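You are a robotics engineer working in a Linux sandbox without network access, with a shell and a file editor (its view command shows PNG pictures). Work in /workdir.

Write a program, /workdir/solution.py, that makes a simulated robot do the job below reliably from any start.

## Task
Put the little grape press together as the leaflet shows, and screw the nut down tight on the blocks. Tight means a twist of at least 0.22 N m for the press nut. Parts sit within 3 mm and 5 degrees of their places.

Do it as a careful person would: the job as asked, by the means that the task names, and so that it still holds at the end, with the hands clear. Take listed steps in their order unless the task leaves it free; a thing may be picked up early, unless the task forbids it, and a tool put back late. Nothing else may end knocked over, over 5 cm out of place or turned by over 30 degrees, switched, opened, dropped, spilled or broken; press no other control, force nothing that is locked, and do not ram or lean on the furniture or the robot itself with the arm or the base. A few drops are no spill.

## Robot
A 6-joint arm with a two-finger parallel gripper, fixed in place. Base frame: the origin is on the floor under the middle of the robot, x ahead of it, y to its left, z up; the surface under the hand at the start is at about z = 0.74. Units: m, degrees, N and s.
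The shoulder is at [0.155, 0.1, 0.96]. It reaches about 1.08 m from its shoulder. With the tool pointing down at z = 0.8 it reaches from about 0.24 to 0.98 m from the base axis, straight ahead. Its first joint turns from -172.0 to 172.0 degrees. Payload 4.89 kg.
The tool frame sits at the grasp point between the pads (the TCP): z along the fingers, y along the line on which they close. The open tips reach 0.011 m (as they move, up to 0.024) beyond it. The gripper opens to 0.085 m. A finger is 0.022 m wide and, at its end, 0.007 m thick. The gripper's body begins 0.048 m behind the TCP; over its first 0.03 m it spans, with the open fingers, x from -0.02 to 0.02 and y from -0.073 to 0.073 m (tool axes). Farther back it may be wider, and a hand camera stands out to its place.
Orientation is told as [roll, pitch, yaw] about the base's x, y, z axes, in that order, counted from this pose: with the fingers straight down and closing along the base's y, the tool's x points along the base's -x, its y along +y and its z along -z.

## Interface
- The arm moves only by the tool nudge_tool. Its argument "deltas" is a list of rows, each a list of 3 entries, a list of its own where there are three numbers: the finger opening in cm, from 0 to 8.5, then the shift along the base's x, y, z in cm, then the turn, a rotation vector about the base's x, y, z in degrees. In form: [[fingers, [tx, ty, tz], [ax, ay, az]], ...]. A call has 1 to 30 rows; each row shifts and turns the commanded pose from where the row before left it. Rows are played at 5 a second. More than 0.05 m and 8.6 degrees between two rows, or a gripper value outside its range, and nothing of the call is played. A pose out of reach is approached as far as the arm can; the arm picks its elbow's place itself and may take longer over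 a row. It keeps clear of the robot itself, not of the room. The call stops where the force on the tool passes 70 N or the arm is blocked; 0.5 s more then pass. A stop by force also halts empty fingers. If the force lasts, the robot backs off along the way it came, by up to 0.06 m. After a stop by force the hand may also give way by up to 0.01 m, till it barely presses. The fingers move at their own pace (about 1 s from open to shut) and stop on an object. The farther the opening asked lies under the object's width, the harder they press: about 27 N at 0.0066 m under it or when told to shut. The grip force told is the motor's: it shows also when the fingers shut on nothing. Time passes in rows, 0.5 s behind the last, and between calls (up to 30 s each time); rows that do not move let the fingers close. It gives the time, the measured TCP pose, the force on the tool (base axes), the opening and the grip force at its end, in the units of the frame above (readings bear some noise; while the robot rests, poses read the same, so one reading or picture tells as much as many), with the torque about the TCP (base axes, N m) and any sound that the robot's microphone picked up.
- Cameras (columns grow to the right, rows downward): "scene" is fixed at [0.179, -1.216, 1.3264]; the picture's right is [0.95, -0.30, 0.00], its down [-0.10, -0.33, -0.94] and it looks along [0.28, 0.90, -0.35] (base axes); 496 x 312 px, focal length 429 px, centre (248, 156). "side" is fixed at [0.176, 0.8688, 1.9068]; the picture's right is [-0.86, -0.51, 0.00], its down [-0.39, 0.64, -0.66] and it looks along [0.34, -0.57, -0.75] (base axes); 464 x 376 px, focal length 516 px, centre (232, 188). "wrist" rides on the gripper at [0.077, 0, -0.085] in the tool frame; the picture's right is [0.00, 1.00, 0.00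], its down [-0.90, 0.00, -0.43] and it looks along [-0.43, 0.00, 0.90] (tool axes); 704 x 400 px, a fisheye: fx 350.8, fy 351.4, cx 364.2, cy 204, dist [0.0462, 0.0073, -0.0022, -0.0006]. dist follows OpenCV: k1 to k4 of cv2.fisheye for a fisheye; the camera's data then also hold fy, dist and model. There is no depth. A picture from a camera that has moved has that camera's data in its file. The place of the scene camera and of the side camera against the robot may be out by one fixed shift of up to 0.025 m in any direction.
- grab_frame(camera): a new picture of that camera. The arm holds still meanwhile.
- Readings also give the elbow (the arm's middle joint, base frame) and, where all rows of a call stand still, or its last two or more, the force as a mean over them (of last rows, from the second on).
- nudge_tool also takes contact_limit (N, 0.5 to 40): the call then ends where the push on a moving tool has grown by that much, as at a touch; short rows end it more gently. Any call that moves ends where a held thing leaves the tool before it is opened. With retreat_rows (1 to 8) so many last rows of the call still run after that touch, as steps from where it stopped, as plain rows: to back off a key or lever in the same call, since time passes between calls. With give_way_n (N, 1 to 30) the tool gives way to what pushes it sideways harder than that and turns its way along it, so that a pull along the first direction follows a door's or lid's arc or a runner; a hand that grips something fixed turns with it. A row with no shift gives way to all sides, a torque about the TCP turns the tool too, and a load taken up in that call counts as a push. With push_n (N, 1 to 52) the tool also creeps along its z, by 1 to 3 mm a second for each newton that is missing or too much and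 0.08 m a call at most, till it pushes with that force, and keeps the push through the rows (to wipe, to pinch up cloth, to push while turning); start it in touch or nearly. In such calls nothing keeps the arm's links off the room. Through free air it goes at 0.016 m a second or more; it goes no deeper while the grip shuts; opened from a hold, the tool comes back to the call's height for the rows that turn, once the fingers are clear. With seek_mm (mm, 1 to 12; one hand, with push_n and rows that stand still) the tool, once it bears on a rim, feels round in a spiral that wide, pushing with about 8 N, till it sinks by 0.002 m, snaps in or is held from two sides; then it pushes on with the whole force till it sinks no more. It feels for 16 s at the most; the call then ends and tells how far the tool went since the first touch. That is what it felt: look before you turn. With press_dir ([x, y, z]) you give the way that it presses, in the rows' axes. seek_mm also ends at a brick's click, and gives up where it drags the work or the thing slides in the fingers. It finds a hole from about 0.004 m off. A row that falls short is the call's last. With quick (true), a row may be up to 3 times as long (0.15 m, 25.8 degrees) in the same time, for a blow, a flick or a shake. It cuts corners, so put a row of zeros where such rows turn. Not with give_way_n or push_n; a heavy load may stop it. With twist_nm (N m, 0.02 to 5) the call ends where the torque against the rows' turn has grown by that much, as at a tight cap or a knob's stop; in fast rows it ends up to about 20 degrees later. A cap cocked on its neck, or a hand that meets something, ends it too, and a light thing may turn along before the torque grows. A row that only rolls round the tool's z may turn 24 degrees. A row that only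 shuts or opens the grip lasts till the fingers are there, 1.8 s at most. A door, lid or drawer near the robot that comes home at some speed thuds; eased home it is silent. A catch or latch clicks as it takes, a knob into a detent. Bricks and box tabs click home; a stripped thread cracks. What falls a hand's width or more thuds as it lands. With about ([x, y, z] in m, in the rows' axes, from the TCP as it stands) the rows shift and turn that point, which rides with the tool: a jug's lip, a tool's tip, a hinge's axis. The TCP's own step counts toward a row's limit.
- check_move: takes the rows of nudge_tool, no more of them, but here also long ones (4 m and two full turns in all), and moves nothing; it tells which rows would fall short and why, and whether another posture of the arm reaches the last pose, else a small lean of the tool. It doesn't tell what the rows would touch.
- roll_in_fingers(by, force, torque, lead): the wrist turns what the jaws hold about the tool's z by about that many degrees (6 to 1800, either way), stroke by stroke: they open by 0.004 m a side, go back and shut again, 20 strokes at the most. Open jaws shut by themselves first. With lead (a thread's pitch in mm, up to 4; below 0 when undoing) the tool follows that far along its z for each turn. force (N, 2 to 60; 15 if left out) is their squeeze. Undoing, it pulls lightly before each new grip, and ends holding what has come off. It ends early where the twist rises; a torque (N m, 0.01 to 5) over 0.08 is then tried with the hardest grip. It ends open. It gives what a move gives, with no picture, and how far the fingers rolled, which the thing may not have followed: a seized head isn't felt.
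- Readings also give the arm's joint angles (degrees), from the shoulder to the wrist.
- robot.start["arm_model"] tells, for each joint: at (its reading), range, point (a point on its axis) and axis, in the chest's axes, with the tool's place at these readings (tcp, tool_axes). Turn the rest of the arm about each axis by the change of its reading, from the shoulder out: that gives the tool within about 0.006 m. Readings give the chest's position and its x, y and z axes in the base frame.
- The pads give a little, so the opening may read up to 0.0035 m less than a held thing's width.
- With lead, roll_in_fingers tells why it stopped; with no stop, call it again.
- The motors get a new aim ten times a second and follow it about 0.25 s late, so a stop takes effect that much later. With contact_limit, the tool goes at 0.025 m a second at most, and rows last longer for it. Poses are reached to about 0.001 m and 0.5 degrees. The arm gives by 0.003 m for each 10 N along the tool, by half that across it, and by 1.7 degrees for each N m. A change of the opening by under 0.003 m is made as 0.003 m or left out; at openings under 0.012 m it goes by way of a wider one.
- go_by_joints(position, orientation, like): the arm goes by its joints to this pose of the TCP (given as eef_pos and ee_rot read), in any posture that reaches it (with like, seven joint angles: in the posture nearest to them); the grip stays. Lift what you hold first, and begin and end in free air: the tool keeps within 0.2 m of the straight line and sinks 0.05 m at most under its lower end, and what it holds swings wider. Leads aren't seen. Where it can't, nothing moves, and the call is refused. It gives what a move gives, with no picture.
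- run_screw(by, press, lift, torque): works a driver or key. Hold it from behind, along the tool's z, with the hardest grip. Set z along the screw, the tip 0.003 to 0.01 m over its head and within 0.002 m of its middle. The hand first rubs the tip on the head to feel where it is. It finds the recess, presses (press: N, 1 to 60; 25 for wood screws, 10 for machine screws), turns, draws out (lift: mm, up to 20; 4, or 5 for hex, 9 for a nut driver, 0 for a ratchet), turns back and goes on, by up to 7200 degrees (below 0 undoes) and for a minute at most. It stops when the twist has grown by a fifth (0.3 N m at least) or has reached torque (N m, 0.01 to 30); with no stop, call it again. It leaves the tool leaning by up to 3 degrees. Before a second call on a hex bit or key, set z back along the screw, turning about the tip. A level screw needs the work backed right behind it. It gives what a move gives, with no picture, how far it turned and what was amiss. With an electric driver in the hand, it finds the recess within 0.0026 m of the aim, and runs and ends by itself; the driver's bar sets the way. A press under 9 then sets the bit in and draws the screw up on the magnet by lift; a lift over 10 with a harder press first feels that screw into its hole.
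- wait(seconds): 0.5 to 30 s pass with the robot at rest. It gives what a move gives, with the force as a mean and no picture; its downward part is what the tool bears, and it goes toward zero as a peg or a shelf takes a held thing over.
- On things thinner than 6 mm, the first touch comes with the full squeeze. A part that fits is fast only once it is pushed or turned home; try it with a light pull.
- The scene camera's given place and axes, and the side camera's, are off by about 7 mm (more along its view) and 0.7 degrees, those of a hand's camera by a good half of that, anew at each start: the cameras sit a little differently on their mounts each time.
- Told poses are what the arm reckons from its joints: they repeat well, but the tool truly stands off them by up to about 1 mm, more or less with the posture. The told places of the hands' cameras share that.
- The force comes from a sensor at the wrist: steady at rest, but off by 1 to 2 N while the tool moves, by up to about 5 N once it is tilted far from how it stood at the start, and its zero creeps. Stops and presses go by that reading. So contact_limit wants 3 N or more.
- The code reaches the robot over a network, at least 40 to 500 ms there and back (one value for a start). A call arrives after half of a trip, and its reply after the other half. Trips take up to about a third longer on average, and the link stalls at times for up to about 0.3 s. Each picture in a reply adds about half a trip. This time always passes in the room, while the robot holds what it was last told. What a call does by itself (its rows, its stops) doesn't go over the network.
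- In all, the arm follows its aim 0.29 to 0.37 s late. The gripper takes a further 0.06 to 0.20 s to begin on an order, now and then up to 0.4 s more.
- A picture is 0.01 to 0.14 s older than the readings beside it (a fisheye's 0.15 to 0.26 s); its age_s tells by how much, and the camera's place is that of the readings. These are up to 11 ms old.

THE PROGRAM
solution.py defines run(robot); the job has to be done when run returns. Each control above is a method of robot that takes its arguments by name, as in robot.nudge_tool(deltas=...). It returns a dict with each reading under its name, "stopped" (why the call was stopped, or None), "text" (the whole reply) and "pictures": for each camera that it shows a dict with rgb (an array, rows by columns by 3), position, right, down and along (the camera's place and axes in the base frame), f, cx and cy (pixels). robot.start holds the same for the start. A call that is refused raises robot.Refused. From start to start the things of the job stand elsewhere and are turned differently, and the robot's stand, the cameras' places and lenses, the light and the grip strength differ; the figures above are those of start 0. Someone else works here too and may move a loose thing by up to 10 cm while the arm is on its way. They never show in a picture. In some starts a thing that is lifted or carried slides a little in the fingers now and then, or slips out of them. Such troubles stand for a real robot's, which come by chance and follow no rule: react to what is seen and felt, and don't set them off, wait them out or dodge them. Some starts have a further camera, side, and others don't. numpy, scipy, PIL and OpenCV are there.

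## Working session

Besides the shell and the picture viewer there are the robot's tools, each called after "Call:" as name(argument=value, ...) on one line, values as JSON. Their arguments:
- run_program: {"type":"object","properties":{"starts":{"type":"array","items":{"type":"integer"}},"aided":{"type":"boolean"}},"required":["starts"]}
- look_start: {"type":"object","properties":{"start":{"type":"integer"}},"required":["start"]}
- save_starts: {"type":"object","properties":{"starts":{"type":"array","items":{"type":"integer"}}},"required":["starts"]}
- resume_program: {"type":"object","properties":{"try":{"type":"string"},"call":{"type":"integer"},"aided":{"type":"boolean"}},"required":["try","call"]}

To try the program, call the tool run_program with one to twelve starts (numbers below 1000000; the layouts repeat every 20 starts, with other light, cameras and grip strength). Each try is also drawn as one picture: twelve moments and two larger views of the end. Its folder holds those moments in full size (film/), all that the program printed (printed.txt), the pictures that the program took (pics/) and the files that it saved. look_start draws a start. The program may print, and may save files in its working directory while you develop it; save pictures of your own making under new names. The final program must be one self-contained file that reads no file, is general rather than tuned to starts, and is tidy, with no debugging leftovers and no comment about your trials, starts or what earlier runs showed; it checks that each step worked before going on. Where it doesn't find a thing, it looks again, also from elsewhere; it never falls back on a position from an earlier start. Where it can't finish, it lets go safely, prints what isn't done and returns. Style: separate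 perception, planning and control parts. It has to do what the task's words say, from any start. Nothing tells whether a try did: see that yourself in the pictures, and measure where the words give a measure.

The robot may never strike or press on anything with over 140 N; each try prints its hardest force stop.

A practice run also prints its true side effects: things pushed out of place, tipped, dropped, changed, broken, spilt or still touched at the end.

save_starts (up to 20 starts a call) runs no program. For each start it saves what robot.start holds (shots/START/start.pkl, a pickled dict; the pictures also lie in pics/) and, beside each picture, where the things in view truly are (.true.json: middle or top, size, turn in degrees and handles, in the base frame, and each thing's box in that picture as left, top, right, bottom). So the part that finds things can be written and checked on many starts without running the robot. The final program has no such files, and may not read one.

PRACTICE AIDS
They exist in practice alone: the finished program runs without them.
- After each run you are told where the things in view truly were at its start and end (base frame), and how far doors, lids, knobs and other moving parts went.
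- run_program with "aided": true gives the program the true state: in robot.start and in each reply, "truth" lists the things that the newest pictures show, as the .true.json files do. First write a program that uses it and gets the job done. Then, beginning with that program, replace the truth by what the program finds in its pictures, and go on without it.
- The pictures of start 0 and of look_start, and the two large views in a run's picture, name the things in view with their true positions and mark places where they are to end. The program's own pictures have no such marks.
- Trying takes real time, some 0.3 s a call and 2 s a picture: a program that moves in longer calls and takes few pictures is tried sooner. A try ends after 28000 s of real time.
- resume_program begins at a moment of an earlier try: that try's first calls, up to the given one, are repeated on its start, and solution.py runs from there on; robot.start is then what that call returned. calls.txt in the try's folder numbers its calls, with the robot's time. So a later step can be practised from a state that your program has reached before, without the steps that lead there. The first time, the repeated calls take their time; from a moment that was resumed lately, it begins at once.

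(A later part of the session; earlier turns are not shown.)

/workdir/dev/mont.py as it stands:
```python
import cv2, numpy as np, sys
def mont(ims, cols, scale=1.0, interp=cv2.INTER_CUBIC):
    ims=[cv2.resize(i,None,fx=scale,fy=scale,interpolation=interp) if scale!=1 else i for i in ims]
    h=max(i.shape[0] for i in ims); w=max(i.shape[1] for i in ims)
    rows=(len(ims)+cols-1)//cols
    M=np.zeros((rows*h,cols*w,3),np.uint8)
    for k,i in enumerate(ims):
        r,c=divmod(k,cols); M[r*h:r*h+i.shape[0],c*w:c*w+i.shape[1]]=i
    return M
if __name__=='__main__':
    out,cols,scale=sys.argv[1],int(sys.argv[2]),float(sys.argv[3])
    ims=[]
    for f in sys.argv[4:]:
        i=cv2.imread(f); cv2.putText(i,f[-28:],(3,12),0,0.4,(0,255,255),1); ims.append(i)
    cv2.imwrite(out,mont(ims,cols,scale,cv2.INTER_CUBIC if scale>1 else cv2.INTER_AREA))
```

```bash
cd /workdir && cat dev/tr.sh; grep -nE "FORCED|TROUBLE|plan|shove|locate|shut" runs/030_start37/log.txt | awk -F: '$2+0>=0' | sed -n '/FORCED stave/,$p' | cut -c1-200 | head -40
```

```text
#!/bin/bash
# tr.sh RUN [before] [after]: the log round each trouble
grep -v 'confidence\|  base \|  turn \|  run ' /workdir/runs/$1/log.txt | grep -B${2:-6} -A${3:-6} TROUBLE | cut -c1-150
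155:184 FORCED stave 16 23 None
157:185 TROUBLE the stave slipped out of the fingers [0.545, -0.573, 0.879]
166:197     locate stave 0.781 [526.7 -679.3 744.9 | 9.6 122.5 126.3]
173:197 plan stave press 0 [14.0 0.0 84.0 | 0.0 0.0 0.0] [-41.8 49.8 45.0 | 0.0 0.0 40.0]
178:202   shut 0.0099 36.9 [-1.6 -0.1 0.6 | 0.1 0.1 1.5]
186:211 plan stave press 0 [-14.0 0.0 84.0 | 0.0 0.0 180.0] [41.8 49.8 45.0 | 0.0 0.0 -40.0]
191:216   shut 0.0099 37 [0.3 -0.4 -0.1 | -0.2 -0.0 -0.2]
199:225 plan stave press 0 [-1.0 0.0 80.0 | 0.0 0.0 0.0] [-64.0 11.3 45.0 | 0.0 0.0 80.0]
204:230   shut 0.0099 36.7 [-0.1 -0.2 0.2 | 0.2 0.0 -0.4]
212:239 plan stave press 0 [1.0 0.0 80.0 | 0.0 0.0 180.0] [64.0 11.3 45.0 | 0.0 0.0 -80.0]
217:244   shut 0.0099 37.5 [1.1 0.1 -1.0 | -0.2 0.0 1.0]
225:254 plan stave press 0 [-6.0 0.0 80.0 | 0.0 0.0 180.0] [-22.2 -61.1 45.0 | 0.0 0.0 160.0]
230:259   shut 0.0099 36.7 [0.3 -0.2 1.3 | 0.1 0.1 0.7]
238:268 plan stave press 0 [1.0 0.0 80.0 | 0.0 0.0 180.0] [22.2 -61.1 45.0 | -0.0 -0.0 -160.0]
243:273   shut 0.0099 36.7 [-0.5 0.3 0.3 | 0.2 -0.0 1.4]
251:282 TROUBLE no stave can be taken to its place [0.533, -0.63, 0.746]
260:294     locate stave 0.766 [527.7 -680.3 747.1 | -17.8 -127.0 -123.1]
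265:294 TROUBLE no stave can be taken to its place [0.533, -0.631, 0.745]
275:306     locate stave 0.733 [526.2 -680.2 745.1 | 8.1 123.4 123.4]
280:306 TROUBLE no stave can be taken to its place [0.533, -0.631, 0.745]
288:318     locate stave 0.751 [527.0 -680.6 744.8 | 7.1 123.9 123.9]
293:318 TROUBLE no stave can be taken to its place [0.533, -0.631, 0.745]
303:330     locate stave 0.688 [527.2 -679.0 742.9 | 7.2 123.9 123.9]
308:330 TROUBLE no stave can be taken to its place [0.533, -0.629, 0.743]
318:342     locate stave 0.796 [528.2 -680.2 746.0 | 9.6 129.2 122.8]
323:342 TROUBLE no stave can be taken to its place [0.533, -0.631, 0.743]
330:354     locate stave 0.68 [527.9 -679.6 746.2 | -19.2 -122.7 -122.7]
335:354 TROUBLE no stave can be taken to its place [0.532, -0.63, 0.746]
345:366     locate stave 0.745 [527.5 -679.4 744.9 | -17.1 -119.1 -128.5]
350:366 TROUBLE no stave can be taken to its place [0.532, -0.63, 0.748]
359:378     locate stave 0.8 [527.1 -679.2 746.1 | -17.5 -121.0 -127.9]
364:378 TROUBLE no stave can be taken to its place [0.532, -0.63, 0.748]
374:390     locate stave 0.753 [527.2 -679.0 742.4 | 11.4 122.5 129.9]
379:390 TROUBLE no stave can be taken to its place [0.532, -0.629, 0.745]
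388:402     locate stave 0.728 [526.0 -680.3 742.4 | -18.6 -120.4 -129.4]
393:402 TROUBLE no stave can be taken to its place [0.532, -0.631, 0.745]
403:414     locate stave 0.752 [527.5 -681.2 740.5 | 8.4 123.3 127.8]
408:414 TROUBLE no stave can be taken to its place [0.532, -0.631, 0.742]
417:426     locate stave 0.781 [528.0 -681.3 744.4 | 4.7 125.1 125.1]
422:426 TROUBLE no stave can be taken to its place [0.532, -0.631, 0.744]
```

```bash
cd /workdir && grep -E "FORCED|TROUBLE|plan|shove|locate|shut|touch|seek|confirm" runs/030_start39/log.txt | sed -n '/FORCED stave/,$p' | awk '/FORCED/{n++} n>=3' | cut -c1-190 | head -120
```

```text
(no output)
```

View /workdir/runs/030_start37/film.png

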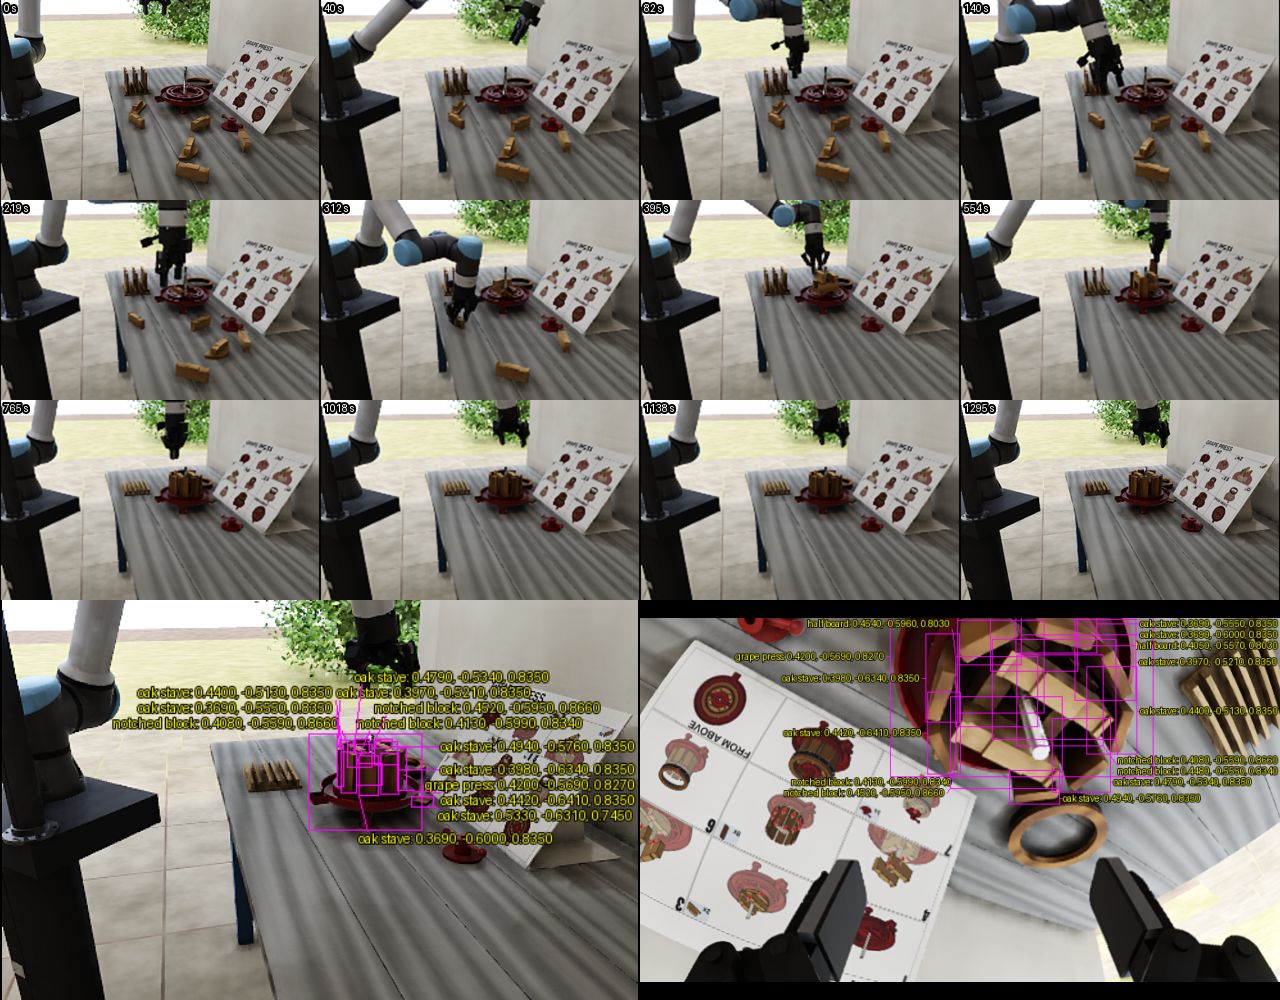

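```bash
cd /workdir && cat dev/o_fall.py; for r in 39 35; do echo == $r; grep -aE "FORCED|TROUBLE|plan|shove|locate|shut|touch|seek" runs/030_start$r/log.txt | sed -n '/FORCED stave/,$p' | cut -c1-150 | grep -v "shut 0.0099" | head -90; done
```

```text
"""o_fall.py SHAPE N [seed]: can the planner get a part that has fallen on the table at random into its place?"""
exec(open('/workdir/dev/state.py').read())
import os,copy
def layouts():
    f='/workdir/tmp/layouts.pkl'
    if not os.path.exists(f):
        L={}
        for p in sorted(glob.glob('/workdir/runs/0[2-9]*_start*/snap.pkl')):
            d=p.split('/')[-2]; snaps,res=pickle.load(open(p,'rb'))
            s=next((s for s in snaps if len(s['bench']['loose'])==17 and len(s['bench']['ground'][1])),None)
            if s and not res:
                st=pickle.load(open(p.replace('snap','rec'),'rb'))[0]; st.pop('pictures'); L[int(d.split('start')[1])%20]=(st,s['bench'])
        pickle.dump(L,open(f,'wb'))
    return pickle.load(open(f,'rb'))
LAY=layouts()
def case(shape,seed):
    r=np.random.default_rng(seed); key=sorted(LAY)[seed%len(LAY)]; st,sb=LAY[key]; b=Bench()
    for k,v in sb.items(): setattr(b,k,unpack(v))
    b.ground=b.ground.astype(np.float32); pl=Planner(Kinematics(st),b)
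    stage=r.choice([k for k,s in enumerate(PARTS) if s is shape])
    for k in range(stage+1):
        part=min((p for p in b.loose if p.shape is PARTS[k]),key=lambda p:np.linalg.norm(p.middle-b.press.middle)); b.forget(part)
        if k<stage: b.fitted.append(b.goal(b.next_places()[0]))
    W={STAVE:[0,.85,.15],BLOCK:[.2,.75,.05],BOARD:[.6,0,.2,.2],HOOP:[.9,.1],NUT:[.7,.3,0]}[shape]
    lie=LIES[shape][r.choice(len(W),p=W)]
    while True:
        t=r.uniform(); xy=part.middle[:2]*(1-t)+t*b.press.middle[:2]+r.normal(size=2)*.06
        th=Thing(shape,upright(*xy,b.level,r.uniform(0,360))@resting(shape,lie))
        if np.linalg.norm((th.skin(.006)-b.press.pose[:3,3])[:,:2],axis=1).min()>.09 and b.inland(th.middle)>-.01 and min(o.distance(th.skin(.004)).min() for o in b.things())>.001 and not any(th.distance(o.skin(.006)).min()<0 for o in b.things()): break
    th.pose=raised(th.pose,r.normal()*.0006-.0004)
    for p in [p for p in b.loose if p.shape is shape]: b.forget(p)
    b.loose.append(th); return key,b,pl,th
def chain(b,pl,most=5):
    n=len(b.fitted); out=[]
    for _ in range(most):
        tr=pl.next_transfer(b.next_places())
        if tr is None:
            if hasattr(pl,'shove') and (sv:=pl.shove(part:=next(p for p in b.loose if p.shape is b.next_places()[0].shape))):
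                w=(sv[1]-sv[0])[:3,3]; part.pose=shift(*(w-.008*unit(w)))@part.pose; out.append('S'); continue
            return False,out
        g=b.goal(tr.place)
        if g.shape is BOARD and 30<tilt_of(g.pose)<40: g.pose=upright(*g.pose[:2,3],b.level,yaw_of(g.pose))
        b.forget(tr.part); b.adopt(g); out.append(tr.place.base.name[0] if tr.place.base else 't')
        if len(b.fitted)>n: return True,out
    return False,out
if __name__=='__main__':
    if os.environ.get('LEAN'): Planner.way_out=lambda s,p:np.eye(4)
    shape=SHAPES[sys.argv[1]]; N=int(sys.argv[2]); s0=int(sys.argv[3]) if len(sys.argv)>3 else 0; C=collections.Counter(); T=time.time()
    for seed in range(s0,s0+N):
        key,b,pl,th=case(shape,seed); near=sorted((round(o.distance(th.skin(.004)).min()*1e3),o.shape.name) for o in b.things(th))[:2]
        info='r%.2f dp%.0f tilt%.0f'%(pl.kinematics.polar(th.middle)[0],1e3*np.linalg.norm((th.middle-b.press.pose[:3,3])[:2]),tilt_of(th.pose))
        ok,out=chain(b,pl); C[ok,''.join(out)]+=1
        if not ok: print(seed,'lay',key,''.join(out),info,near,flush=True)
    print(shape.name,len(LAY),'layouts',sorted(C.items()),'%.0f s'%(time.time()-T))
== 39
283 FORCED stave 20 28 None
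284 TROUBLE the stave slipped out of the fingers [0.822, -0.074, 0.879]
296     locate stave 0.411 [926.7 68.6 739.6 | -84.5 -70.6 131.4]
335     locate stave 0.823 [846.7 11.8 743.1 | 48.6 94.6 94.6]
335 plan stave press 0 [-17.0 0.0 84.0 | 0.0 0.0 180.0] [41.8 49.8 45.0 | 0.0 0.0 -40.0]
340   shut 0.0101 22.6 [-0.8 0.6 0.5 | -0.1 0.0 0.4]
346   touch [0.2 0.1 -0.4 | 0.1 -0.2 -0.2] [-0.2, 0.0, -0.2]
349 plan stave press 0 [-1.0 0.0 80.0 | 0.0 0.0 0.0] [-64.0 11.3 45.0 | 0.0 0.0 80.0]
354   shut 0.0101 22.9 [0.5 -0.4 1.0 | 0.0 0.2 0.5]
360   touch [0.1 0.1 -0.1 | 0.0 0.1 -0.2] [-0.3, -0.3, -0.4]
363 plan stave press 0 [1.0 0.0 80.0 | 0.0 0.0 180.0] [64.0 11.3 45.0 | 0.0 0.0 -80.0]
368   shut 0.0101 23 [-0.9 0.5 0.4 | -0.2 0.0 0.5]
374   touch [0.1 -0.2 -0.7 | -0.1 -0.0 0.2] [-0.4, -0.1, 0.0]
377 plan stave press 0 [-1.0 0.0 80.0 | 0.0 0.0 180.0] [-22.2 -61.1 45.0 | 0.0 0.0 160.0]
382   shut 0.0101 22.6 [-0.1 -0.0 -0.2 | 0.0 0.0 -1.0]
388   touch [-0.1 -0.1 0.1 | -0.2 -0.1 0.1] [-0.6, -0.2, -0.4]
391 plan stave press 0 [1.0 0.0 80.0 | 0.0 0.0 180.0] [22.2 -61.1 45.0 | -0.0 -0.0 -160.0]
396   shut 0.0101 22.7 [-0.3 0.1 1.1 | -0.3 0.0 0.6]
402   touch [0.4 0.1 0.4 | 0.1 -0.0 0.2] [-0.5, -0.1, -0.1]
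405 plan stave None 0 [-0.0 -2.0 85.0 | -69.3 -69.3 -69.3] [624.0 -360.7 743.8 | 52.4 90.7 90.7]
410   shut 0.0359 23.2 [-0.0 0.5 0.3 | -0.1 0.1 -0.5]
416   touch [-0.7 -0.8 0.1 | -0.0 0.2 0.0] [-0.5, -0.1, 0.0]
419 plan stave rack 0 [0.0 2.6 86.5 | -46.7 -46.7 -80.9] [52.0 -45.0 8.0 | 0.0 0.0 0.0]
424   shut 0.0359 22.3 [-0.5 0.2 -1.0 | 0.3 0.0 -0.5]
431   touch [0.0 0.3 1.1 | 0.1 -0.0 0.1] [0.8, 0.1, -2.4]
434 plan stave press 0 [1.0 0.0 80.0 | 0.0 0.0 0.0] [0.0 65.0 45.0 | 0.0 0.0 0.0]
439   shut 0.0101 23.1 [0.6 0.3 0.6 | -0.3 0.2 -0.4]
440 FORCED stave 19 23 None
441 TROUBLE the stave slipped out of the fingers [0.807, -0.041, 0.879]
453     locate stave 0.705 [812.9 -39.2 798.7 | 80.3 23.5 -69.8]
453 plan stave rack 0 [1.5 0.0 90.6 | 46.6 0.0 173.9] [-52.0 -45.0 8.0 | 0.0 0.0 0.0]
458   shut 0.0101 22.5 [0.0 0.2 2.7 | 0.8 1.9 -1.6]
460 TROUBLE the stave slipped out of the fingers [0.792, -0.081, 0.908]
472     locate stave 0.762 [758.5 -139.9 822.3 | -84.6 -101.6 -104.1]
472 plan stave rack 0 [-0.0 -4.2 89.2 | 35.2 35.2 -84.9] [-52.0 45.0 8.0 | 0.0 0.0 0.0]
474 plan stave rack 0 [0.0 2.6 86.5 | -46.7 -46.7 -80.9] [52.0 -45.0 8.0 | 0.0 0.0 0.0]
480   shut 0.0359 22.9 [0.2 0.9 -2.3 | 0.5 -1.4 -1.2]
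487   touch [0.3 -0.4 18.0 | -0.1 -0.1 -0.1] [0.8, 0.1, -2.9]
492   touch [0.1 -0.0 18.0 | -0.1 -0.1 0.3] [0.8, 0.0, -2.3]
493 TROUBLE the stave does not go into its place [0.747, 0.28, 0.84]
499   touch [-0.1 -0.5 18.1 | -0.1 -0.0 -0.0] [0.8, 0.0, -2.6]
504   touch [-0.2 0.2 17.7 | -0.1 -0.0 -0.1] [0.3, 0.1, -2.4]
507 TROUBLE the stave does not go into its place [0.747, 0.281, 0.84]
519     locate stave 0.347 [830.6 318.7 756.8 | 11.0 -71.0 40.7]
558     locate stave 0.496 [679.9 145.5 747.8 | 0.0 -0.0 101.2]
558 plan stave press 0 [-1.0 0.0 80.0 | 0.0 0.0 0.0] [0.0 65.0 45.0 | 0.0 0.0 0.0]
561 TROUBLE the stave is not where it was [0.68, 0.145, 0.798]
573     locate stave 0.397 [828.1 321.3 753.7 | 20.1 -65.7 31.7]
613     locate stave 0.44 [681.8 137.2 747.6 | 0.0 -0.0 100.6]
624     locate stave 0.429 [830.9 318.4 757.1 | 86.4 8.8 -108.9]
624 TROUBLE no stave can be taken to its place None
665     locate stave 0.536 [680.6 144.7 747.7 | -0.0 -0.0 101.0]
665 plan stave press 0 [-1.0 0.0 80.0 | 0.0 0.0 180.0] [0.0 65.0 45.0 | 0.0 0.0 0.0]
670   shut 0 18.6 [-0.0 -0.9 -0.2 | 0.1 -0.1 2.2]
671 TROUBLE the fingers did not close on the stave as they should [0.681, 0.145, 0.798]
683     locate stave 0.39 [714.3 213.1 744.0 | -0.0 -0.0 102.0]
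723     locate stave 0.481 [680.2 145.4 747.8 | 0.0 -0.0 101.0]
723 plan stave press 0 [1.0 0.0 80.0 | 0.0 0.0 180.0] [0.0 65.0 45.0 | 0.0 0.0 0.0]
728   shut 0 18.7 [-0.3 -1.8 -0.3 | -0.1 -0.1 0.3]
729 TROUBLE the fingers did not close on the stave as they should [0.684, 0.146, 0.798]
741     locate stave 0.402 [831.8 321.6 755.9 | 86.1 21.5 -116.5]
781     locate stave 0.507 [680.4 145.3 747.6 | 0.0 -0.0 101.2]
781 plan stave press 0 [6.0 0.0 80.0 | 0.0 0.0 0.0] [0.0 65.0 45.0 | 0.0 0.0 0.0]
784 TROUBLE the stave is not where it was [0.68, 0.145, 0.798]
796     locate stave 0.405 [753.9 267.4 790.6 | -128.9 -52.4 -87.6]
836     locate stave 0.527 [680.5 145.0 747.6 | -0.0 -0.0 101.2]
836 plan stave press 0 [-6.0 0.0 80.0 | 0.0 0.0 180.0] [0.0 65.0 45.0 | 0.0 0.0 0.0]
838 TROUBLE the stave is not where it was [0.68, 0.145, 0.798]
850     locate stave 0.373 [827.3 318.9 742.4 | 20.2 -58.4 28.4]
890     locate stave 0.478 [680.6 147.1 748.1 | 0.8 -1.4 101.2]
890 plan stave press 0 [1.0 0.0 80.0 | 0.0 0.0 0.0] [0.0 65.0 45.0 | 0.0 0.0 0.0]
893 TROUBLE the stave is not where it was [0.68, 0.146, 0.798]
== 35
383 FORCED stave 8 11 8
384 TROUBLE the stave slipped out of the fingers [0.692, 0.029, 0.859]
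396     locate stave 0.507 [652.4 209.9 747.0 | -0.0 0.0 92.7]
396 plan stave press 0 [-1.0 0.0 80.0 | 0.0 0.0 0.0] [-22.2 -61.1 45.0 | 0.0 0.0 160.0]
401   shut 0 35.3 [1.9 -0.4 -0.3 | -0.0 -0.3 0.7]
402 TROUBLE the fingers did not close on the stave as they should [0.653, 0.208, 0.797]
414     locate stave 0.425 [648.4 293.0 746.9 | 0.0 0.0 93.5]
454     locate stave 0 None
465     locate stave 0.374 [692.4 295.6 746.2 | -0.0 -0.0 92.6]
465 plan stave press 0 [-1.0 0.0 80.0 | 0.0 0.0 180.0] [-22.2 -61.1 45.0 | 0.0 0.0 160.0]
479 TROUBLE the stave does not go into its place [0.676, 0.038, 0.881]
485   touch [-0.0 -0.6 1.0 | -0.4 0.0 -0.3] [-0.7, 0.2, -0.1]
500     locate stave 0.474 [652.2 206.6 746.3 | -0.7 -1.1 93.1]
500 plan stave press 0 [1.0 0.0 80.0 | 0.0 0.0 0.0] [-22.2 -61.1 45.0 | 0.0 0.0 160.0]
505   shut 0 31.3 [1.6 -0.8 -0.6 | -0.9 1.2 0.1]
506 TROUBLE the fingers did not close on the stave as they should [0.652, 0.207, 0.797]
518     locate stave 0.394 [648.7 293.4 746.4 | -0.0 0.0 93.9]
558     locate stave 0 None
569     locate stave 0.396 [648.6 292.8 747.6 | -0.0 0.0 93.6]
569 plan stave press 0 [1.0 0.0 80.0 | 0.0 0.0 180.0] [-22.2 -61.1 45.0 | 0.0 0.0 160.0]
583 TROUBLE the stave does not go into its place [0.676, 0.038, 0.88]
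589   touch [-0.9 -0.6 0.5 | -0.2 0.2 0.1] [-1.0, 0.5, -0.1]
604     locate stave 0.43 [650.8 208.2 745.6 | 0.0 -0.0 93.5]
644     locate stave 0 None
655     locate stave 0.466 [648.6 292.8 746.9 | 0.0 0.0 93.4]
655 plan stave press 0 [-6.0 0.0 80.0 | 0.0 0.0 0.0] [-22.2 -61.1 45.0 | 0.0 0.0 160.0]
668 TROUBLE the stave does not go into its place [0.676, 0.038, 0.879]
674   touch [-0.8 -1.2 0.1 | -0.3 0.3 -0.1] [-1.0, 0.7, 0.1]
689 plan stave press 0 [-11.0 0.0 80.0 | 0.0 0.0 180.0] [-22.2 -61.1 45.0 | 0.0 0.0 160.0]
694 TROUBLE the stave is not where it was [0.647, 0.293, 0.797]
706     locate stave 0.443 [691.4 294.4 747.0 | -0.0 0.0 93.2]
746     locate stave 0 None
757     locate stave 0.43 [693.5 293.6 746.2 | -0.7 -0.2 93.1]
757 plan stave press 0 [-1.0 0.0 80.0 | 0.0 0.0 0.0] [-22.2 -61.1 45.0 | 0.0 0.0 160.0]
768 FORCED stave 1 11 8
769 TROUBLE the stave slipped out of the fingers [0.681, 0.036, 0.873]
781     locate stave 0.445 [651.4 206.6 746.4 | 0.0 -0.0 93.1]
822     locate stave 0.348 [704.6 131.7 756.3 | -48.6 46.9 27.3]
834     locate stave 0.349 [723.4 147.4 737.5 | -18.4 -2.4 62.0]
845     locate stave 0.413 [648.6 293.1 747.2 | -0.0 0.0 92.9]
845 plan stave press 0 [-1.0 0.0 80.0 | 0.0 0.0 180.0] [-22.2 -61.1 45.0 | 0.0 0.0 160.0]
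859 TROUBLE the stave does not go into its place [0.676, 0.038, 0.88]
868   touch [0.8 -1.0 2.9 | -0.2 -0.0 -0.1] [-0.7, 0.7, 0.6]
883     locate stave 0.461 [650.4 207.6 745.8 | 0.0 -0.0 93.6]
883     locate stave 0.376 [699.5 210.8 745.5 | 0.0 -0.0 92.9]
924     locate stave 0.719 [713.6 116.7 741.3 | 13.9 95.5 135.8]
924     locate stave 0.39 [696.5 210.9 746.7 | 2.6 2.9 93.4]
936     locate stave 0 None
947     locate stave 0.335 [739.3 262.5 745.8 | 1.6 1.5 93.0]
947 plan stave press 0 [1.0 0.0 80.0 | 0.0 0.0 0.0] [-22.2 -61.1 45.0 | 0.0 0.0 160.0]
956 TROUBLE the stave slipped out of the fingers [0.693, 0.028, 0.859]
968     locate stave 0.779 [667.7 45.8 801.6 | 58.5 71.5 -88.0]
968     locate stave 0.602 [652.7 210.2 746.8 | 0.0 0.0 93.0]
968 plan stave rack 14 [1.5 0.0 90.6 | 46.6 0.0 173.9] [-52.0 -45.0 8.0 | 0.0 0.0 0.0]
974   shut 0.0116 43.7 [0.3 0.1 0.1 | -0.3 -0.3 -0.2]
981   touch [-0.4 -1.0 1.1 | -0.0 0.1 0.2] [-1.7, 0.1, 0.2]
984 plan stave press 0 [-1.0 0.0 80.0 | 0.0 0.0 0.0] [-22.2 -61.1 45.0 | 0.0 0.0 160.0]
998 TROUBLE the stave does not go into its place [0.676, 0.039, 0.88]
1004   touch [-0.5 -0.9 0.0 | -0.5 0.2 -0.3] [-1.7, 0.5, 0.5]
1019 plan stave press 0 [-1.0 0.0 80.0 | 0.0 0.0 180.0] [-22.2 -61.1 45.0 | 0.0 0.0 160.0]
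1022 TROUBLE the stave is not where it was [0.653, 0.21, 0.797]
1034     locate stave 0.453 [649.2 292.4 746.2 | 0.0 0.0 93.3]
1034 plan stave press 0 [-6.0 0.0 80.0 | 0.0 0.0 180.0] [-22.2 -61.1 45.0 | 0.0 0.0 160.0]
1040   shut 0 35.1 [0.9 2.0 -0.5 | 0.3 -0.0 0.5]
1041 TROUBLE the fingers did not close on the stave as they should [0.651, 0.292, 0.796]
```

```bash
cd /workdir && sed -n 330,620p src/c_perception.py
```

```text
    offset = offsets[peak] + 0.25 * (before - after) / (before - 2 * here + after - 1e-9)
    return local[found], pixels[found] + offset[:, None] * normals[found], normals[found], len(local)


def least_misfit(misfit, spread, start, tolerance, worth):
    """Robust Gauss-Newton steps on a misfit in pixels, held near zero by each unknown's spread.

    Neighbouring points share their errors, so all of them count for no more than `worth` points.
    """
    step = start.copy()
    for _ in range(3):
        residual = misfit(step)
        slopes = np.stack([(misfit(step + 1e-6 * axis) - residual) / 1e-6 if free > 1e-6 else 0 * residual
                           for axis, free in zip(np.eye(len(step)), spread)], 1)
        weighted = slopes.T / (1 + (residual / tolerance) ** 2) ** 1.5 * min(1.0, worth / max(len(residual), 1))
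        step -= np.linalg.solve(weighted @ slopes + np.diag(spread ** -2.0), weighted @ residual + step / spread ** 2)
    return step


def edge_merit(view, poses, edges, blur):
    """For each of many poses, how well the edge points lie on edges of the picture: 1 at most."""
    local, _, normals, wooden = edges
    some = slice(None, None, len(local) // 250 + 1)
    pixels, (x, y) = view.project(apply_each(poses, local[some])), normals[some].T
    field = sample(view.edge_field(blur), pixels)
    along = field[..., 0] * (x * x - y * y) + field[..., 1] * 2 * x * y
    return (along * plausibility(view, pixels, normals[some], [side[some] for side in wooden])).mean(1)


def lock_on(views, thing, others, frame, spread, tries):
    """Try many poses, ever closer round the best few, for the one whose edges lie best on those in the pictures."""
    shown = [(view, edges_in_view(view, thing, others, 0)) for view in views]
    shown = [(view, edges) for view, edges in shown if len(edges[0]) > 10]
    random, best = np.random.default_rng(0), np.zeros((8, 6))
    for narrowing, blur in ((1.0, 2.4), (0.35, 1.6), (0.12, 1.1), (0.05, 0.8)):
        steps = best[:, None] + narrowing * spread * random.normal(size=(len(best), tries // len(best), 6))
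        steps[:, 0] = best
        poses = frame @ twist(steps.reshape(-1, 6)) @ inverse(frame) @ thing.pose
        merit = sum(edge_merit(view, poses, edges, blur) for view, edges in shown) / max(len(shown), 1)
        merit = (merit - 0.002 * ((steps.reshape(-1, 6) / spread) ** 2).sum(1)).reshape(len(best), -1)
        best = steps[np.arange(len(best)), merit.argmax(1)]
    return best[merit.max(1).argmax()]


def measure(views, thing, others, spread, frame=None, tries=400):
    """Fit a thing's edges to the pictures, with the freedom given in a frame (else level, at its middle).

    Gives the thing as fitted and the share of its shown edge points that have an edge under them.
    """
    frame = upright(*thing.middle, yaw_of(thing.pose)) if frame is None else frame
    step = lock_on(views, thing, others, frame, spread, tries) if tries else np.zeros(6)
    for reach in (4, 3, 2, 2):
        matches = [match_edges(view, displaced(thing, frame, step), others, reach) for view in views]

        def misfit(step):
            pose = displaced(thing, frame, step).pose
            return np.concatenate([((view.project(apply(pose, local)) - pixels) * normals).sum(1)
                                   for view, (local, pixels, normals, _) in zip(views, matches)])

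        step = least_misfit(misfit, spread, step, reach / 5, 150 * len(views))
    support = np.sum(np.abs(misfit(step)) < 0.8) / max(sum(match[3] for match in matches), 30)
    return displaced(thing, frame, step), float(support)


def find_press(view, spot):
    """The press near a spot, or None. Its slots give its turn but for ninths, and its rib tells which."""
    matches = find_outlines([view], Thing(PRESS, shift(0, 0, spot[2])), spot, 0.2, 2)
    press, score = max(matches, key=lambda match: match[1], default=(None, 0.0))
    if score < 0.6:
        return None
    press = measure([view], press, [], freedom(2.5, 2.5, 4, yaw=14))[0]
    ninths = (Thing(PRESS, press.pose @ turn("z", angle)) for angle in range(0, 360, 40))
    press, support = max((measure([view], ninth, [], freedom(1, 1, 2, yaw=1), tries=0) for ninth in ninths),
                         key=lambda fit: fit[1])
    return press if support > 0.5 else None


def adjust_camera(views, press, seen, pads=None):
    """Fit the camera's offset and the press's pose to the edges of the things as seen in each view."""
    optics, frame = views[0].optics, press.pose
    spread = np.concatenate([freedom(20, 20, 5, 0, 0, 10), freedom(4, 4, 4, 0.5, 0.5, 0.5)])
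    step = np.concatenate([np.zeros(6), untwist(optics.offset)])
    for reach in (3, 2):
        matches = [match_edges(view, thing, [], reach) for view, thing in zip(views, seen)]

        def misfit(step):
            pose, offset = displaced(press, frame, step[:6]).pose, twist(step[6:])
            return np.concatenate([
                ((view.project(apply(view.tool if thing.shape is pads else pose, local), view.told @ offset) - pixels)
                 * normals).sum(1) for view, thing, (local, pixels, normals, _) in zip(views, seen, matches)])

        for tolerance in (8.0, 2.0, 0.5):
            step = least_misfit(misfit, spread, step, tolerance, 500 * len(views))
        optics.offset, fitted = twist(step[6:]), displaced(press, frame, step[:6])
        seen = [Thing(pads, view.tool) if thing.shape is pads else fitted for view, thing in zip(views, seen)]
    return fitted, float(np.sum(np.abs(misfit(step)) < 0.8) / max(sum(match[3] for match in matches), 30))


def calibrate(views, others, press):
    """Find how the camera sits on the hand, from close views of the press and from the fingers in all views.

    Gives the press and the share of the edges that fit.
    """
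    seen = [measure([view], match_outline([view], press, mm(15), [0])[0], [], freedom(2, 2, 4, 0, 0, 3))[0]
            for view in views]
    press = adjust_camera(views, press, seen)[0]
    blurred = View(dict(views[0].picture, rgb=np.mean([view.rgb for view in views + others], 0)), views[0].optics)
    pads = Thing(make_pads(np.mean([view.opening for view in views + others])), blurred.tool)
    pads = measure([blurred], pads, [], freedom(2, 2, 3, 0.5, 0.5, 0.5), blurred.tool)[0]
    return adjust_camera(views + [blurred] * 2, press, [press] * len(views) + [pads] * 2, pads.shape)


def colour_agreement(view, thing, others):
    """How well the thing's colour fills its outline and ends there: 1 at best, None if it is not in view."""
    outline = view.project(thing.skin(mm(6)))
    low, high = np.maximum(outline.min(0) - 14, 0), np.minimum(outline.max(0) + 14, view.size - 1)
    pixels = np.stack(np.meshgrid(np.arange(low[0], high[0], 2), np.arange(low[1], high[1], 2)), -1).reshape(-1, 2)
    if len(pixels) < 50:
        return None
    rays = view.rays(pixels)
    depth, colour = cast([thing], view.eye, rays, mm(-1))
    rest = cast(others + view.hand, view.eye, rays, mm(1.5))[0]
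    inside = (depth < rest) & (colour == thing.shape.colour)
    band = np.isinf(cast([thing], view.eye, rays, mm(1))[0]) & np.isfinite(cast([thing], view.eye, rays, mm(7))[0])
    if inside.sum() < 25:
        return None
    likeness = sample(view.likeness(thing.shape.colour), pixels)
    spilt = np.sum((likeness + 1)[band & np.isinf(rest)]) / max(band.sum(), 1)
    return float(likeness[inside].mean() + 1 - spilt) / 2


def confidence(views, thing, others, support):
    """How sure it is that the thing is there: the support of its edges, lessened where its colour is not seen."""
    agreements = [colour_agreement(view, thing, others) for view in views]
    agreements = [agreement for agreement in agreements if agreement is not None]
    note("      confidence", thing.shape.name, support, np.array(agreements))
    return support * float(ramp(np.mean(agreements or [0.0]), 0.2, 0.55))


def recognise(views, part, others, slack):
    """Measure a part that should be within about so many mm of where it is thought to be; with the confidence."""
    tilt = 0.0 if np.abs(part.pose[2, :3]).max() > 1 - 1e-6 else 1.5
    yaw = 0.0 if part.shape is HOOP and not tilt else 1.3 * slack
    seen, support = measure(views, part, others, freedom(slack, slack, 1.0 + tilt, tilt, tilt, yaw))
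    return seen, confidence(views, seen, others, support)


def refind(views, base, riders, others):
    """The pose of the press or the rack, which may have been moved with the parts on it; None if it is not seen."""
    shape = Shape(base.shape.name)
    for thing in [base] + riders:
        shape.include(thing.shape, inverse(base.pose) @ thing.pose, edges=thing is base or thing.shape is STAVE)
    whole = Thing(shape, base.pose)
    seen, support = measure(views, whole, others, freedom(2, 2, 0.5, yaw=2))
    if support < 0.55:
        guess = match_outline(views, whole, mm(120), range(-48, 49, 6))[0]
        guesses = (Thing(shape, turned_on_spot(guess, angle)) for angle in range(-80, 81, 10))
        seen, support = max((measure(views, guess, others, freedom(3, 3, 0.5, yaw=4)) for guess in guesses),
                            key=lambda fit: fit[1])
    note("    refind", shape.name, support, err(inverse(base.pose) @ seen.pose))
    return seen.pose if support > 0.5 else None


def measure_nut(view, nut, press, others):
    """The nut on the spindle, with its support. Its handle is sought all round, but likeliest where it was."""
    guess = Thing(NUT, upright(*press.pose[:2, 3], nut.pose[2, 3], yaw_of(nut.pose)))
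    pose = measure([view], guess, others, freedom(0.7, 0.7, 1.5, yaw=3))[0].pose
    fits = [measure([view], Thing(HANDLE, pose @ turn("z", angle)), others, freedom(0.3, 0.3, 0.3, yaw=8))
            for angle in range(-80, 81, 20)]
    handle = max(fits, key=lambda fit: fit[1] - gap(fit[0].pose, pose)[1] / 600)[0]
    return measure([view], Thing(NUT, handle.pose), others, freedom(0.5, 0.5, 1.0, yaw=1), tries=0)


def measure_hold(view, part, others, width, slack, trust):
    """Measure a part between the fingers. It lies within about so many mm of where it was, or has slid.

    A slide goes downwards and swivels the part about the pads. It has to fit better by the trust, and the more so
    the less it is like that.
    """
    pads = view.tool @ shift(0, 0, tip_reach(width) - mm(8))
    frame = pads @ turn("y", np.degrees(np.arctan2(-pads[2, 0], -pads[2, 2])))
    sag = freedom(y=0.3, roll=1.5) if part.shape is HOOP else 0.0
    play = freedom(y=0.15, roll=0.1, yaw=0.2) + sag
    fits = [measure([view], part, others, slack * freedom(1, 0, 1.2, pitch=0.8) + play, frame, 400 * (slack > 0.5))]
    for size in (1, 2, 4):
        guess = Thing(part.shape, frame @ shift(0, 0, size * mm(2)) @ inverse(frame) @ part.pose)
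        spread = freedom(0.7, 0, 2 * size, pitch=2.5 * size) + play + (size - 1) * sag
        fits.append(measure([view], guess, others, spread, frame, 2400))
    shown = np.array([len(edges_in_view(view, fit, others, 0)[0]) for fit, _ in fits])
    slides = np.array([untwist(inverse(frame) @ fit.pose @ inverse(part.pose) @ frame) for fit, _ in fits])
    sideways, down, swivel = slides[:, 0] / MM, slides[:, 2] / MM, np.degrees(slides[:, 4])
    oddness = 0.02 * (np.abs(sideways) + np.maximum(-down, 0)) + 0.004 * (np.abs(down) + np.abs(swivel))
    merit = np.array([support for _, support in fits]) * shown / max(shown.max(), 1) - oddness
    merit[0] += trust
    return fits[merit.argmax()]


# ---- Finding a part that may lie any way, on anything ----------------------------------

class Evidence:
    """Cells round a spot: positive where the views agree on something unknown of a colour, negative where not."""

    STEP, LAYERS = mm(3), 73

    def __init__(self, views, colour, known, centre, radius):
        floor = square_grid(centre, int(radius / self.STEP), self.STEP, centre[2] - self.STEP / 2)
        self.corner = floor[0, 0]
        favour, against = np.zeros((2, self.LAYERS, *floor.shape[:2]), np.float32)
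        for view in views:
            columns, rows = np.meshgrid(*(np.arange(0.5, size, 2) for size in view.size))
            depth, met = cast(known, view.eye, view.rays(np.stack([columns, rows], -1).reshape(-1, 2)), mm(1))
            depth, explained = (cv2.resize(image.reshape(rows.shape).astype(np.float32), tuple(view.size))
                                for image in (np.minimum(depth, 9.0), met == colour))
            unexplained = np.dstack([np.minimum(view.likeness(colour), 1 - explained), depth])
            for layer in range(self.LAYERS):
                cells = floor + (0, 0, layer * self.STEP)
                seen = sample(unexplained, view.project(cells))
                vote = seen[..., 0] * (np.linalg.norm(cells - view.eye, axis=-1) < seen[..., 1])
                favour[layer] += np.maximum(vote, 0)
                against[layer] += np.maximum(-vote, 0)
        self.values = np.clip(favour / len(views) * (1 - np.minimum(against, 1)) - against / 2, -1, 1)
        self.values[0] = -1
        for thing in known:
            self.values[self._index(thing.skin(self.STEP))] = -1
        self.values[-1] = self.values[:, [0, -1]] = self.values[:, :, [0, -1]] = -0.5

    def _index(self, points):
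        index = np.round((points - self.corner) / self.STEP).astype(np.int32)
        return tuple(np.clip(index[..., 2 - axis], 0, size - 1) for axis, size in enumerate(self.values.shape))

    def score(self, shape, poses):
        """For each pose, how well the shape lies in the evidence and how little of it is left round the shape."""
        scores = []
        for some in np.array_split(poses, 1 + len(poses) // 500):
            inside = self.values[self._index(apply_each(some, shape.layer(mm(-20), mm(-1.5), 160)))]
            outside = self.values[self._index(apply_each(some, shape.layer(mm(3), mm(8), 120)))]
            scores.append(inside.mean(1) - 0.5 * np.maximum(outside, 0).mean(1))
        return np.concatenate(scores)

    def candidates(self, shape, count):
        """The best-scoring distinct poses, found by climbing from many random ones."""
        random, tries = np.random.default_rng(0), 24000
        weights = np.maximum(ndimage.uniform_filter(np.maximum(self.values, 0), 3).ravel(), 0).astype(float) ** 2 + 1e-9
        cells = np.unravel_index(random.choice(weights.size, tries, p=weights / weights.sum()), self.values.shape)
        spots = self.corner + self.STEP * np.stack(cells[::-1], 1)
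        poses = twist(np.outer(random.uniform(0, 2 * np.pi, tries), (0, 0, 0, 0, 0, 1)))
        poses = poses @ np.array(LIES[shape])[random.integers(len(LIES[shape]), size=tries)]
        poses[::2, :3, :3] = Rotation.random(tries // 2, random_state=0).as_matrix()
        core = shape.layer(mm(-20), mm(-1.5), 160)
        anchors = core[random.integers(len(core), size=tries)]
        poses[:, :3, 3] = spots - np.einsum("kij,kj->ki", poses[:, :3, :3], anchors)
        into, out = shift(*shape.ball[0]), shift(*-shape.ball[0])
        for keep, size in ((400, 1.0), (400, 0.7), (300, 0.5), (200, 0.35), (120, 0.25), (120, 0.15), (120, 0.1)):
            poses = poses[np.argsort(-self.score(shape, poses))[:keep]]
            steps = size * freedom(8, 8, 8, 14, 14, 14) * random.normal(size=(keep, 24, 6))
            steps[:, 0] = 0
            varied = poses[:, None] @ into @ twist(steps.reshape(-1, 6)).reshape(keep, -1, 4, 4) @ out
            poses = varied[np.arange(keep), self.score(shape, varied.reshape(-1, 4, 4)).reshape(keep, -1).argmax(1)]
        scores, found = self.score(shape, poses), []
        for k in np.argsort(-scores):
            skin = apply(poses[k], shape.skin(mm(12)))
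            if len(found) < count and scores[k] > 0.02 and all(other.distance(skin).max() > mm(5) for other in found):
                found.append(Thing(shape, poses[k]))
        return found


def settle(views, part, support, known):
    """Lay a part that is nearly level on its face, if it then fits about as well; gives it with its support."""
    axes = part.pose[:3, :3] * np.sign(part.pose[2, :3])
    axis = axes[:, axes[2].argmax()]
    if axis[2] > np.cos(np.radians(6)):
        lean = unit(np.cross(axis, (0, 0, 1))) * np.arccos(min(axis[2], 1.0))
        level = Thing(part.shape, about(part.middle, twist([0, 0, 0, *lean])) @ part.pose)
        level, level_support = measure(views, level, known, freedom(1.5, 1.5, 1.5, yaw=2))
        if level_support > support - 0.04:
            return level, level_support
    return part, support


def locate(views, shape, known, centre, radius, guesses):
    """A part of that shape near a spot on the table's level, however it lies, with the confidence; or (None, 0)."""
    fits = [measure(views, guess, known, freedom(2, 2, 3, 4, 4, 3), tries=640)
            for guess in Evidence(views, shape.colour, known, centre, radius).candidates(shape, 8)]
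    fits += [measure(views, guess, known, freedom(4, 1, 1, 1, 1, 1)) for guess in guesses]
    fits = [settle(views, *fit, known) for fit in fits if fit[1] > 0.3]
    fits = [fit for fit in fits if not any(overlap(fit[0], other) for other in known)]
    fits = [(thing, confidence(views, thing, known, support)) for thing, support in fits]
    return max(fits, key=lambda fit: fit[1], default=(None, 0.0))
```

```bash
cd /workdir && cat src/b_models.py | sed -n 95,244p; cat dev/o_drops.py; grep -n "def overlay" -A14 dev/load.py
```

```text
        shape.include(STAVE, place)
    return shape


def make_hoop():
    shape = Shape("hoop")
    shape.tube(HOOP_OUTER, HOOP_BAND, HOOP_HEIGHT, WOOD, HOOP_INNER)
    shape.tube(HOOP_OUTER, 0.0, HOOP_BAND, BLACK, mm(75))
    for radius, z in itertools.product((HOOP_INNER, HOOP_OUTER), (HOOP_BAND, HOOP_HEIGHT)):
        shape.arc(radius, z, 120)
    for radius in (mm(75), HOOP_OUTER):
        shape.arc(radius, 0.0, 120)
    return shape


def make_nut():
    shape = Shape("nut")
    flange, thickness, bore, reach, level, rod, ball = mm(36.0, 6.0, 6.2, 48.0, 27.0, 4.0, 7.5)
    shape.tube(flange, 0.0, thickness, RED, bore)
    shape.tube(NUT_HUB, 0.0, NUT_HEIGHT, RED, bore)
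    for side in (-90, 90):
        shape.tube(rod, 2 * bore, reach, RED, frame=shift(0, 0, level) @ turn("y", side))
    for radius, z, count in ((flange, 0.0, 60), (flange, thickness, 60), (NUT_HUB, thickness, 30),
                             (NUT_HUB, NUT_HEIGHT, 40), (bore, NUT_HEIGHT, 20)):
        shape.arc(radius, z, count)
    for x in (-reach, reach):
        shape.balls.append((np.array([x, 0, level]), ball))
        shape.tube(0.75 * ball, level - 0.65 * ball, level + 0.65 * ball, RED, frame=shift(x))
    return shape


def make_handle():
    """The nut with no edges but those of its balls, which alone tell how it is turned."""
    shape = Shape("nut")
    shape.solids, shape.balls = NUT.solids, NUT.balls
    return shape


def make_press():
    shape = Shape("press")
    inner, outer, pan_inner, pan_outer, rim, base, rib, rib_top = mm(55.3, 80, 105, 109, 61, 30, 6.6, 53)
    shape.tube(pan_outer, base, PRESS_FLOOR, RED)
    shape.tube(pan_outer, base, rim, RED, pan_inner)
    shape.tube(outer, base, PRESS_RING, RED, inner)
    shape.box((-inner, -rib, base), (inner, rib, rib_top), RED)
    shape.box(mm(-18, -135, 36), mm(18, -105, 58), RED)
    shape.tube(mm(6), PRESS_FLOOR, SPINDLE_TOP, STEEL)
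    for foot in (0, 120, 240):
        shape.tube(mm(16), 0.0, base, RED, frame=turn("z", foot) @ shift(0, mm(85)))
    for slot in SLOTS:
        shape.rectangle(*mm(18.4, 5.35), PRESS_RING, slot)
    for radius, z, count in ((inner, PRESS_RING, 100), (outer, PRESS_RING, 100), (inner, PRESS_FLOOR, 40)):
        shape.arc(radius, z, count)
    for radius in (pan_inner, pan_outer):
        shape.arc(radius, rim, 120, -78, 258)
    for y in (-rib, rib):
        shape.line((mm(-53), y, rib_top), (mm(53), y, rib_top))
    return shape


def make_leaflet():
    """Its frame is at the middle of its lower edge, with y pointing to its back."""
    shape = Shape("leaflet")
    shape.box(mm(-218, 0, 0), mm(218, 12, 305), PAPER, turn("x", -27))
    return shape


BLOCK, BOARD, STAVE, RACK, HOOP = make_block(), make_board(), make_stave(), make_rack(), make_hoop()
FULL_RACK, NUT, PRESS, LEAFLET = make_full_rack(), make_nut(), make_press(), make_leaflet()
HANDLE = make_handle()

PARTS = [BOARD] * 2 + [BLOCK] * 4 + [STAVE] * 9 + [HOOP, NUT]

# Turns after which a part is the same.
SAME = {
    BOARD: [np.eye(4)],
    BLOCK: [np.eye(4)] + [about(BLOCK.ball[0], turn(axis, 180)) for axis in "zxy"],
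    STAVE: [np.eye(4)] + [about(STAVE.ball[0], turn(axis, 180)) for axis in "zxy"],
    HOOP: [turn("z", angle) for angle in range(0, 360, 30)],
    NUT: [np.eye(4), turn("z", 180)],
}


def resting(shape, orientation):
    """The pose in which a shape, so turned, touches the level z = 0 with its middle over the origin."""
    x, y, _ = apply(orientation, shape.ball[0])
    return shift(-x, -y, -apply(orientation, shape.skin(mm(3)))[:, 2].min()) @ orientation


# The ways in which a part is likeliest to lie after a fall.
LIES = {
    BOARD: [np.eye(4), turn("x", 180), turn("x", 115), turn("x", -125)],
    BLOCK: [np.eye(4), turn("x", 90), turn("y", 90)],
    STAVE: [np.eye(4), turn("x", 90), turn("y", 90)],
    HOOP: [np.eye(4), turn("x", 180)],
    NUT: [np.eye(4), turn("x", 124), turn("y", 60)],
}

# The ways in which a part is set down to be gripped anew: upright, half way there, or so that it settles upright.
STANDS = {
    BOARD: [np.eye(4), turn("x", 35), turn("x", -35)],
    BLOCK: [np.eye(4), turn("y", 90)],
    STAVE: [np.eye(4), turn("y", 90)],
    HOOP: [np.eye(4)],
    NUT: [np.eye(4)],
}

WIDEST = mm(85.0)
CAMERA_ON_TOOL = shift(0.077, 0, -0.0838) @ turn("y", -25.537) @ turn("z", 90)


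def tip_reach(opening):
    """How far the finger tips stand out beyond the tool point; the fingers swing on links."""
    return mm(11 - 44) + np.sqrt(mm(57.5) ** 2 - (mm(37) - (WIDEST - min(opening, WIDEST)) / 2) ** 2)


@functools.lru_cache(maxsize=None)
def make_hand(millimetres):
    """The gripper and its camera in the tool frame, at an opening."""
    shape, half, tip = Shape("hand"), millimetres / 2, tip_reach(mm(millimetres)) / MM
    for fingers_side in (np.eye(4), turn("z", 180)):
        shape.box(mm(-11, half, tip - 37.5), mm(11, half + 7.5, tip), BLACK, fingers_side)
        shape.box(mm(-8, half + 1, tip - 16), mm(8, half + 11, tip - 5), BLACK, fingers_side)
        shape.box(mm(-8.5, half + 1, tip - 37.5), mm(8.5, half + 13, tip - 16), BLACK, fingers_side)
        shape.box(mm(-14, half + 1, tip - 55), mm(14, min(half + 33, 73), tip - 35), BLACK, fingers_side)
    shape.box(mm(-20, -half / 2 - 52, -78), mm(20, half / 2 + 52, -40), BLACK)
    shape.box(mm(-24, -45, -105), mm(24, 45, -78), BLACK)
    shape.tube(mm(40), mm(-190), mm(-100), BLACK)
    shape.tube(mm(60), mm(-300), mm(-170), BLACK)
    shape.box(mm(-57, -20, -132), mm(-25, 20, -86), BLACK)
    shape.box(mm(38, -16, -135), mm(100, 16, -86), BLACK)
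    return shape


def make_pads(opening):
    """The edges of the wide open fingers that stand out in every picture: light plates and dark rubber."""
    shape, half = Shape("pads"), opening / 2 / MM
    for side in (1, -1):
        rubber, plate, back = side * half, side * (half + 1.56), side * (half + 6.8)
        shape.line(mm(11, plate, -26.3), mm(11, plate, 10.5), count=16)
        shape.line(mm(11, back, -26.3), mm(11, back, -4), count=10)
        shape.line(mm(11, plate, -26.3), mm(11, back, -26.3), count=5)
        shape.line(mm(-10.6, rubber, -20), mm(-10.6, rubber, 10.95), count=12)
        shape.line(mm(-9, rubber, 10.95), mm(9, rubber, 10.95), count=10)
    shape.tube(mm(40), mm(-190), mm(-150), BLACK)
    return shape


def hand_at(tool, opening):
    return Thing(make_hand(int(round(opening / MM))), tool)
exec(open('/workdir/dev/load.py').read())
import re
for f in sorted(glob.glob('/workdir/runs/0*_start*/log.txt')):
    d=f.split('/')[-2]
    if int(d[:3])<int(sys.argv[1]): continue
    L=open(f).read().splitlines(); picks=0; out=[]; press=None
    for i,l in enumerate(L):
        picks+=' shut ' in l
        if m:=re.search(r'calibrated.*?\[(.*?)\]',l): press=np.array(eval(m[1]))
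        if 'slipped' in l and 'TROUBLE' in l:
            name=re.search(r'the (.*) slipped',l)[1]; sp=np.array(eval(l[l.index('['):])); loc=next((x for x in L[i+1:i+60] if 'locate '+name in x and '|' in x),None)
            s='#%d %s z%.0f'%(picks,name,sp[2]*1e3-740)
            if loc and press is not None:
                v=np.array([float(x) for x in loc[loc.index('[')+1:-1].replace('|','').split()]); p=twist([*v[:3]/1e3,*np.radians(v[3:])]); sh={s.name:s for s in PARTS}[name]; m=Thing(sh,p).middle
                s+=' d%.0f -> moved%.0f d%.0f z%.0f tilt%.0f'%(1e3*np.linalg.norm((sp-press)[:2]),1e3*np.linalg.norm((m-sp)[:2]),1e3*np.linalg.norm((m-press)[:2]),m[2]*1e3-740,tilt_of(p))
            out.append(s)
    if out: print(d,' | '.join(out))
19:def overlay(v,things,others=(),sc=1,col=(0,255,0),im=None):
20-    if im is None: im=cv2.resize(v.rgb[:,:,::-1],None,fx=sc,fy=sc,interpolation=cv2.INTER_CUBIC)
21-    for th in things:
22-        P=apply(th.pose,th.shape.edges(apply(inverse(th.pose),v.eye))[0]); d=np.linalg.norm(P-v.eye,axis=1)
23-        ok=cast(list(things)+list(others),v.eye,(P-v.eye)/d[:,None],-.0007)[0]>d
24-        for p in v.project(P[ok]):
25-            x,y=np.round((p+.5)*sc-.5).astype(int)
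26-            if 0<=x<im.shape[1] and 0<=y<im.shape[0]:
27-                im[y,x]=col
28-                if sc>=2: im[y:y+2,x:x+2]=col
29-    return im
30-def err(pose):
31-    v=untwist(pose); return '['+' '.join('%.1f'%x for x in v[:3]*1e3)+' | '+' '.join('%.1f'%x for x in np.degrees(v[3:]))+']'
32-def note(*a): pass
```

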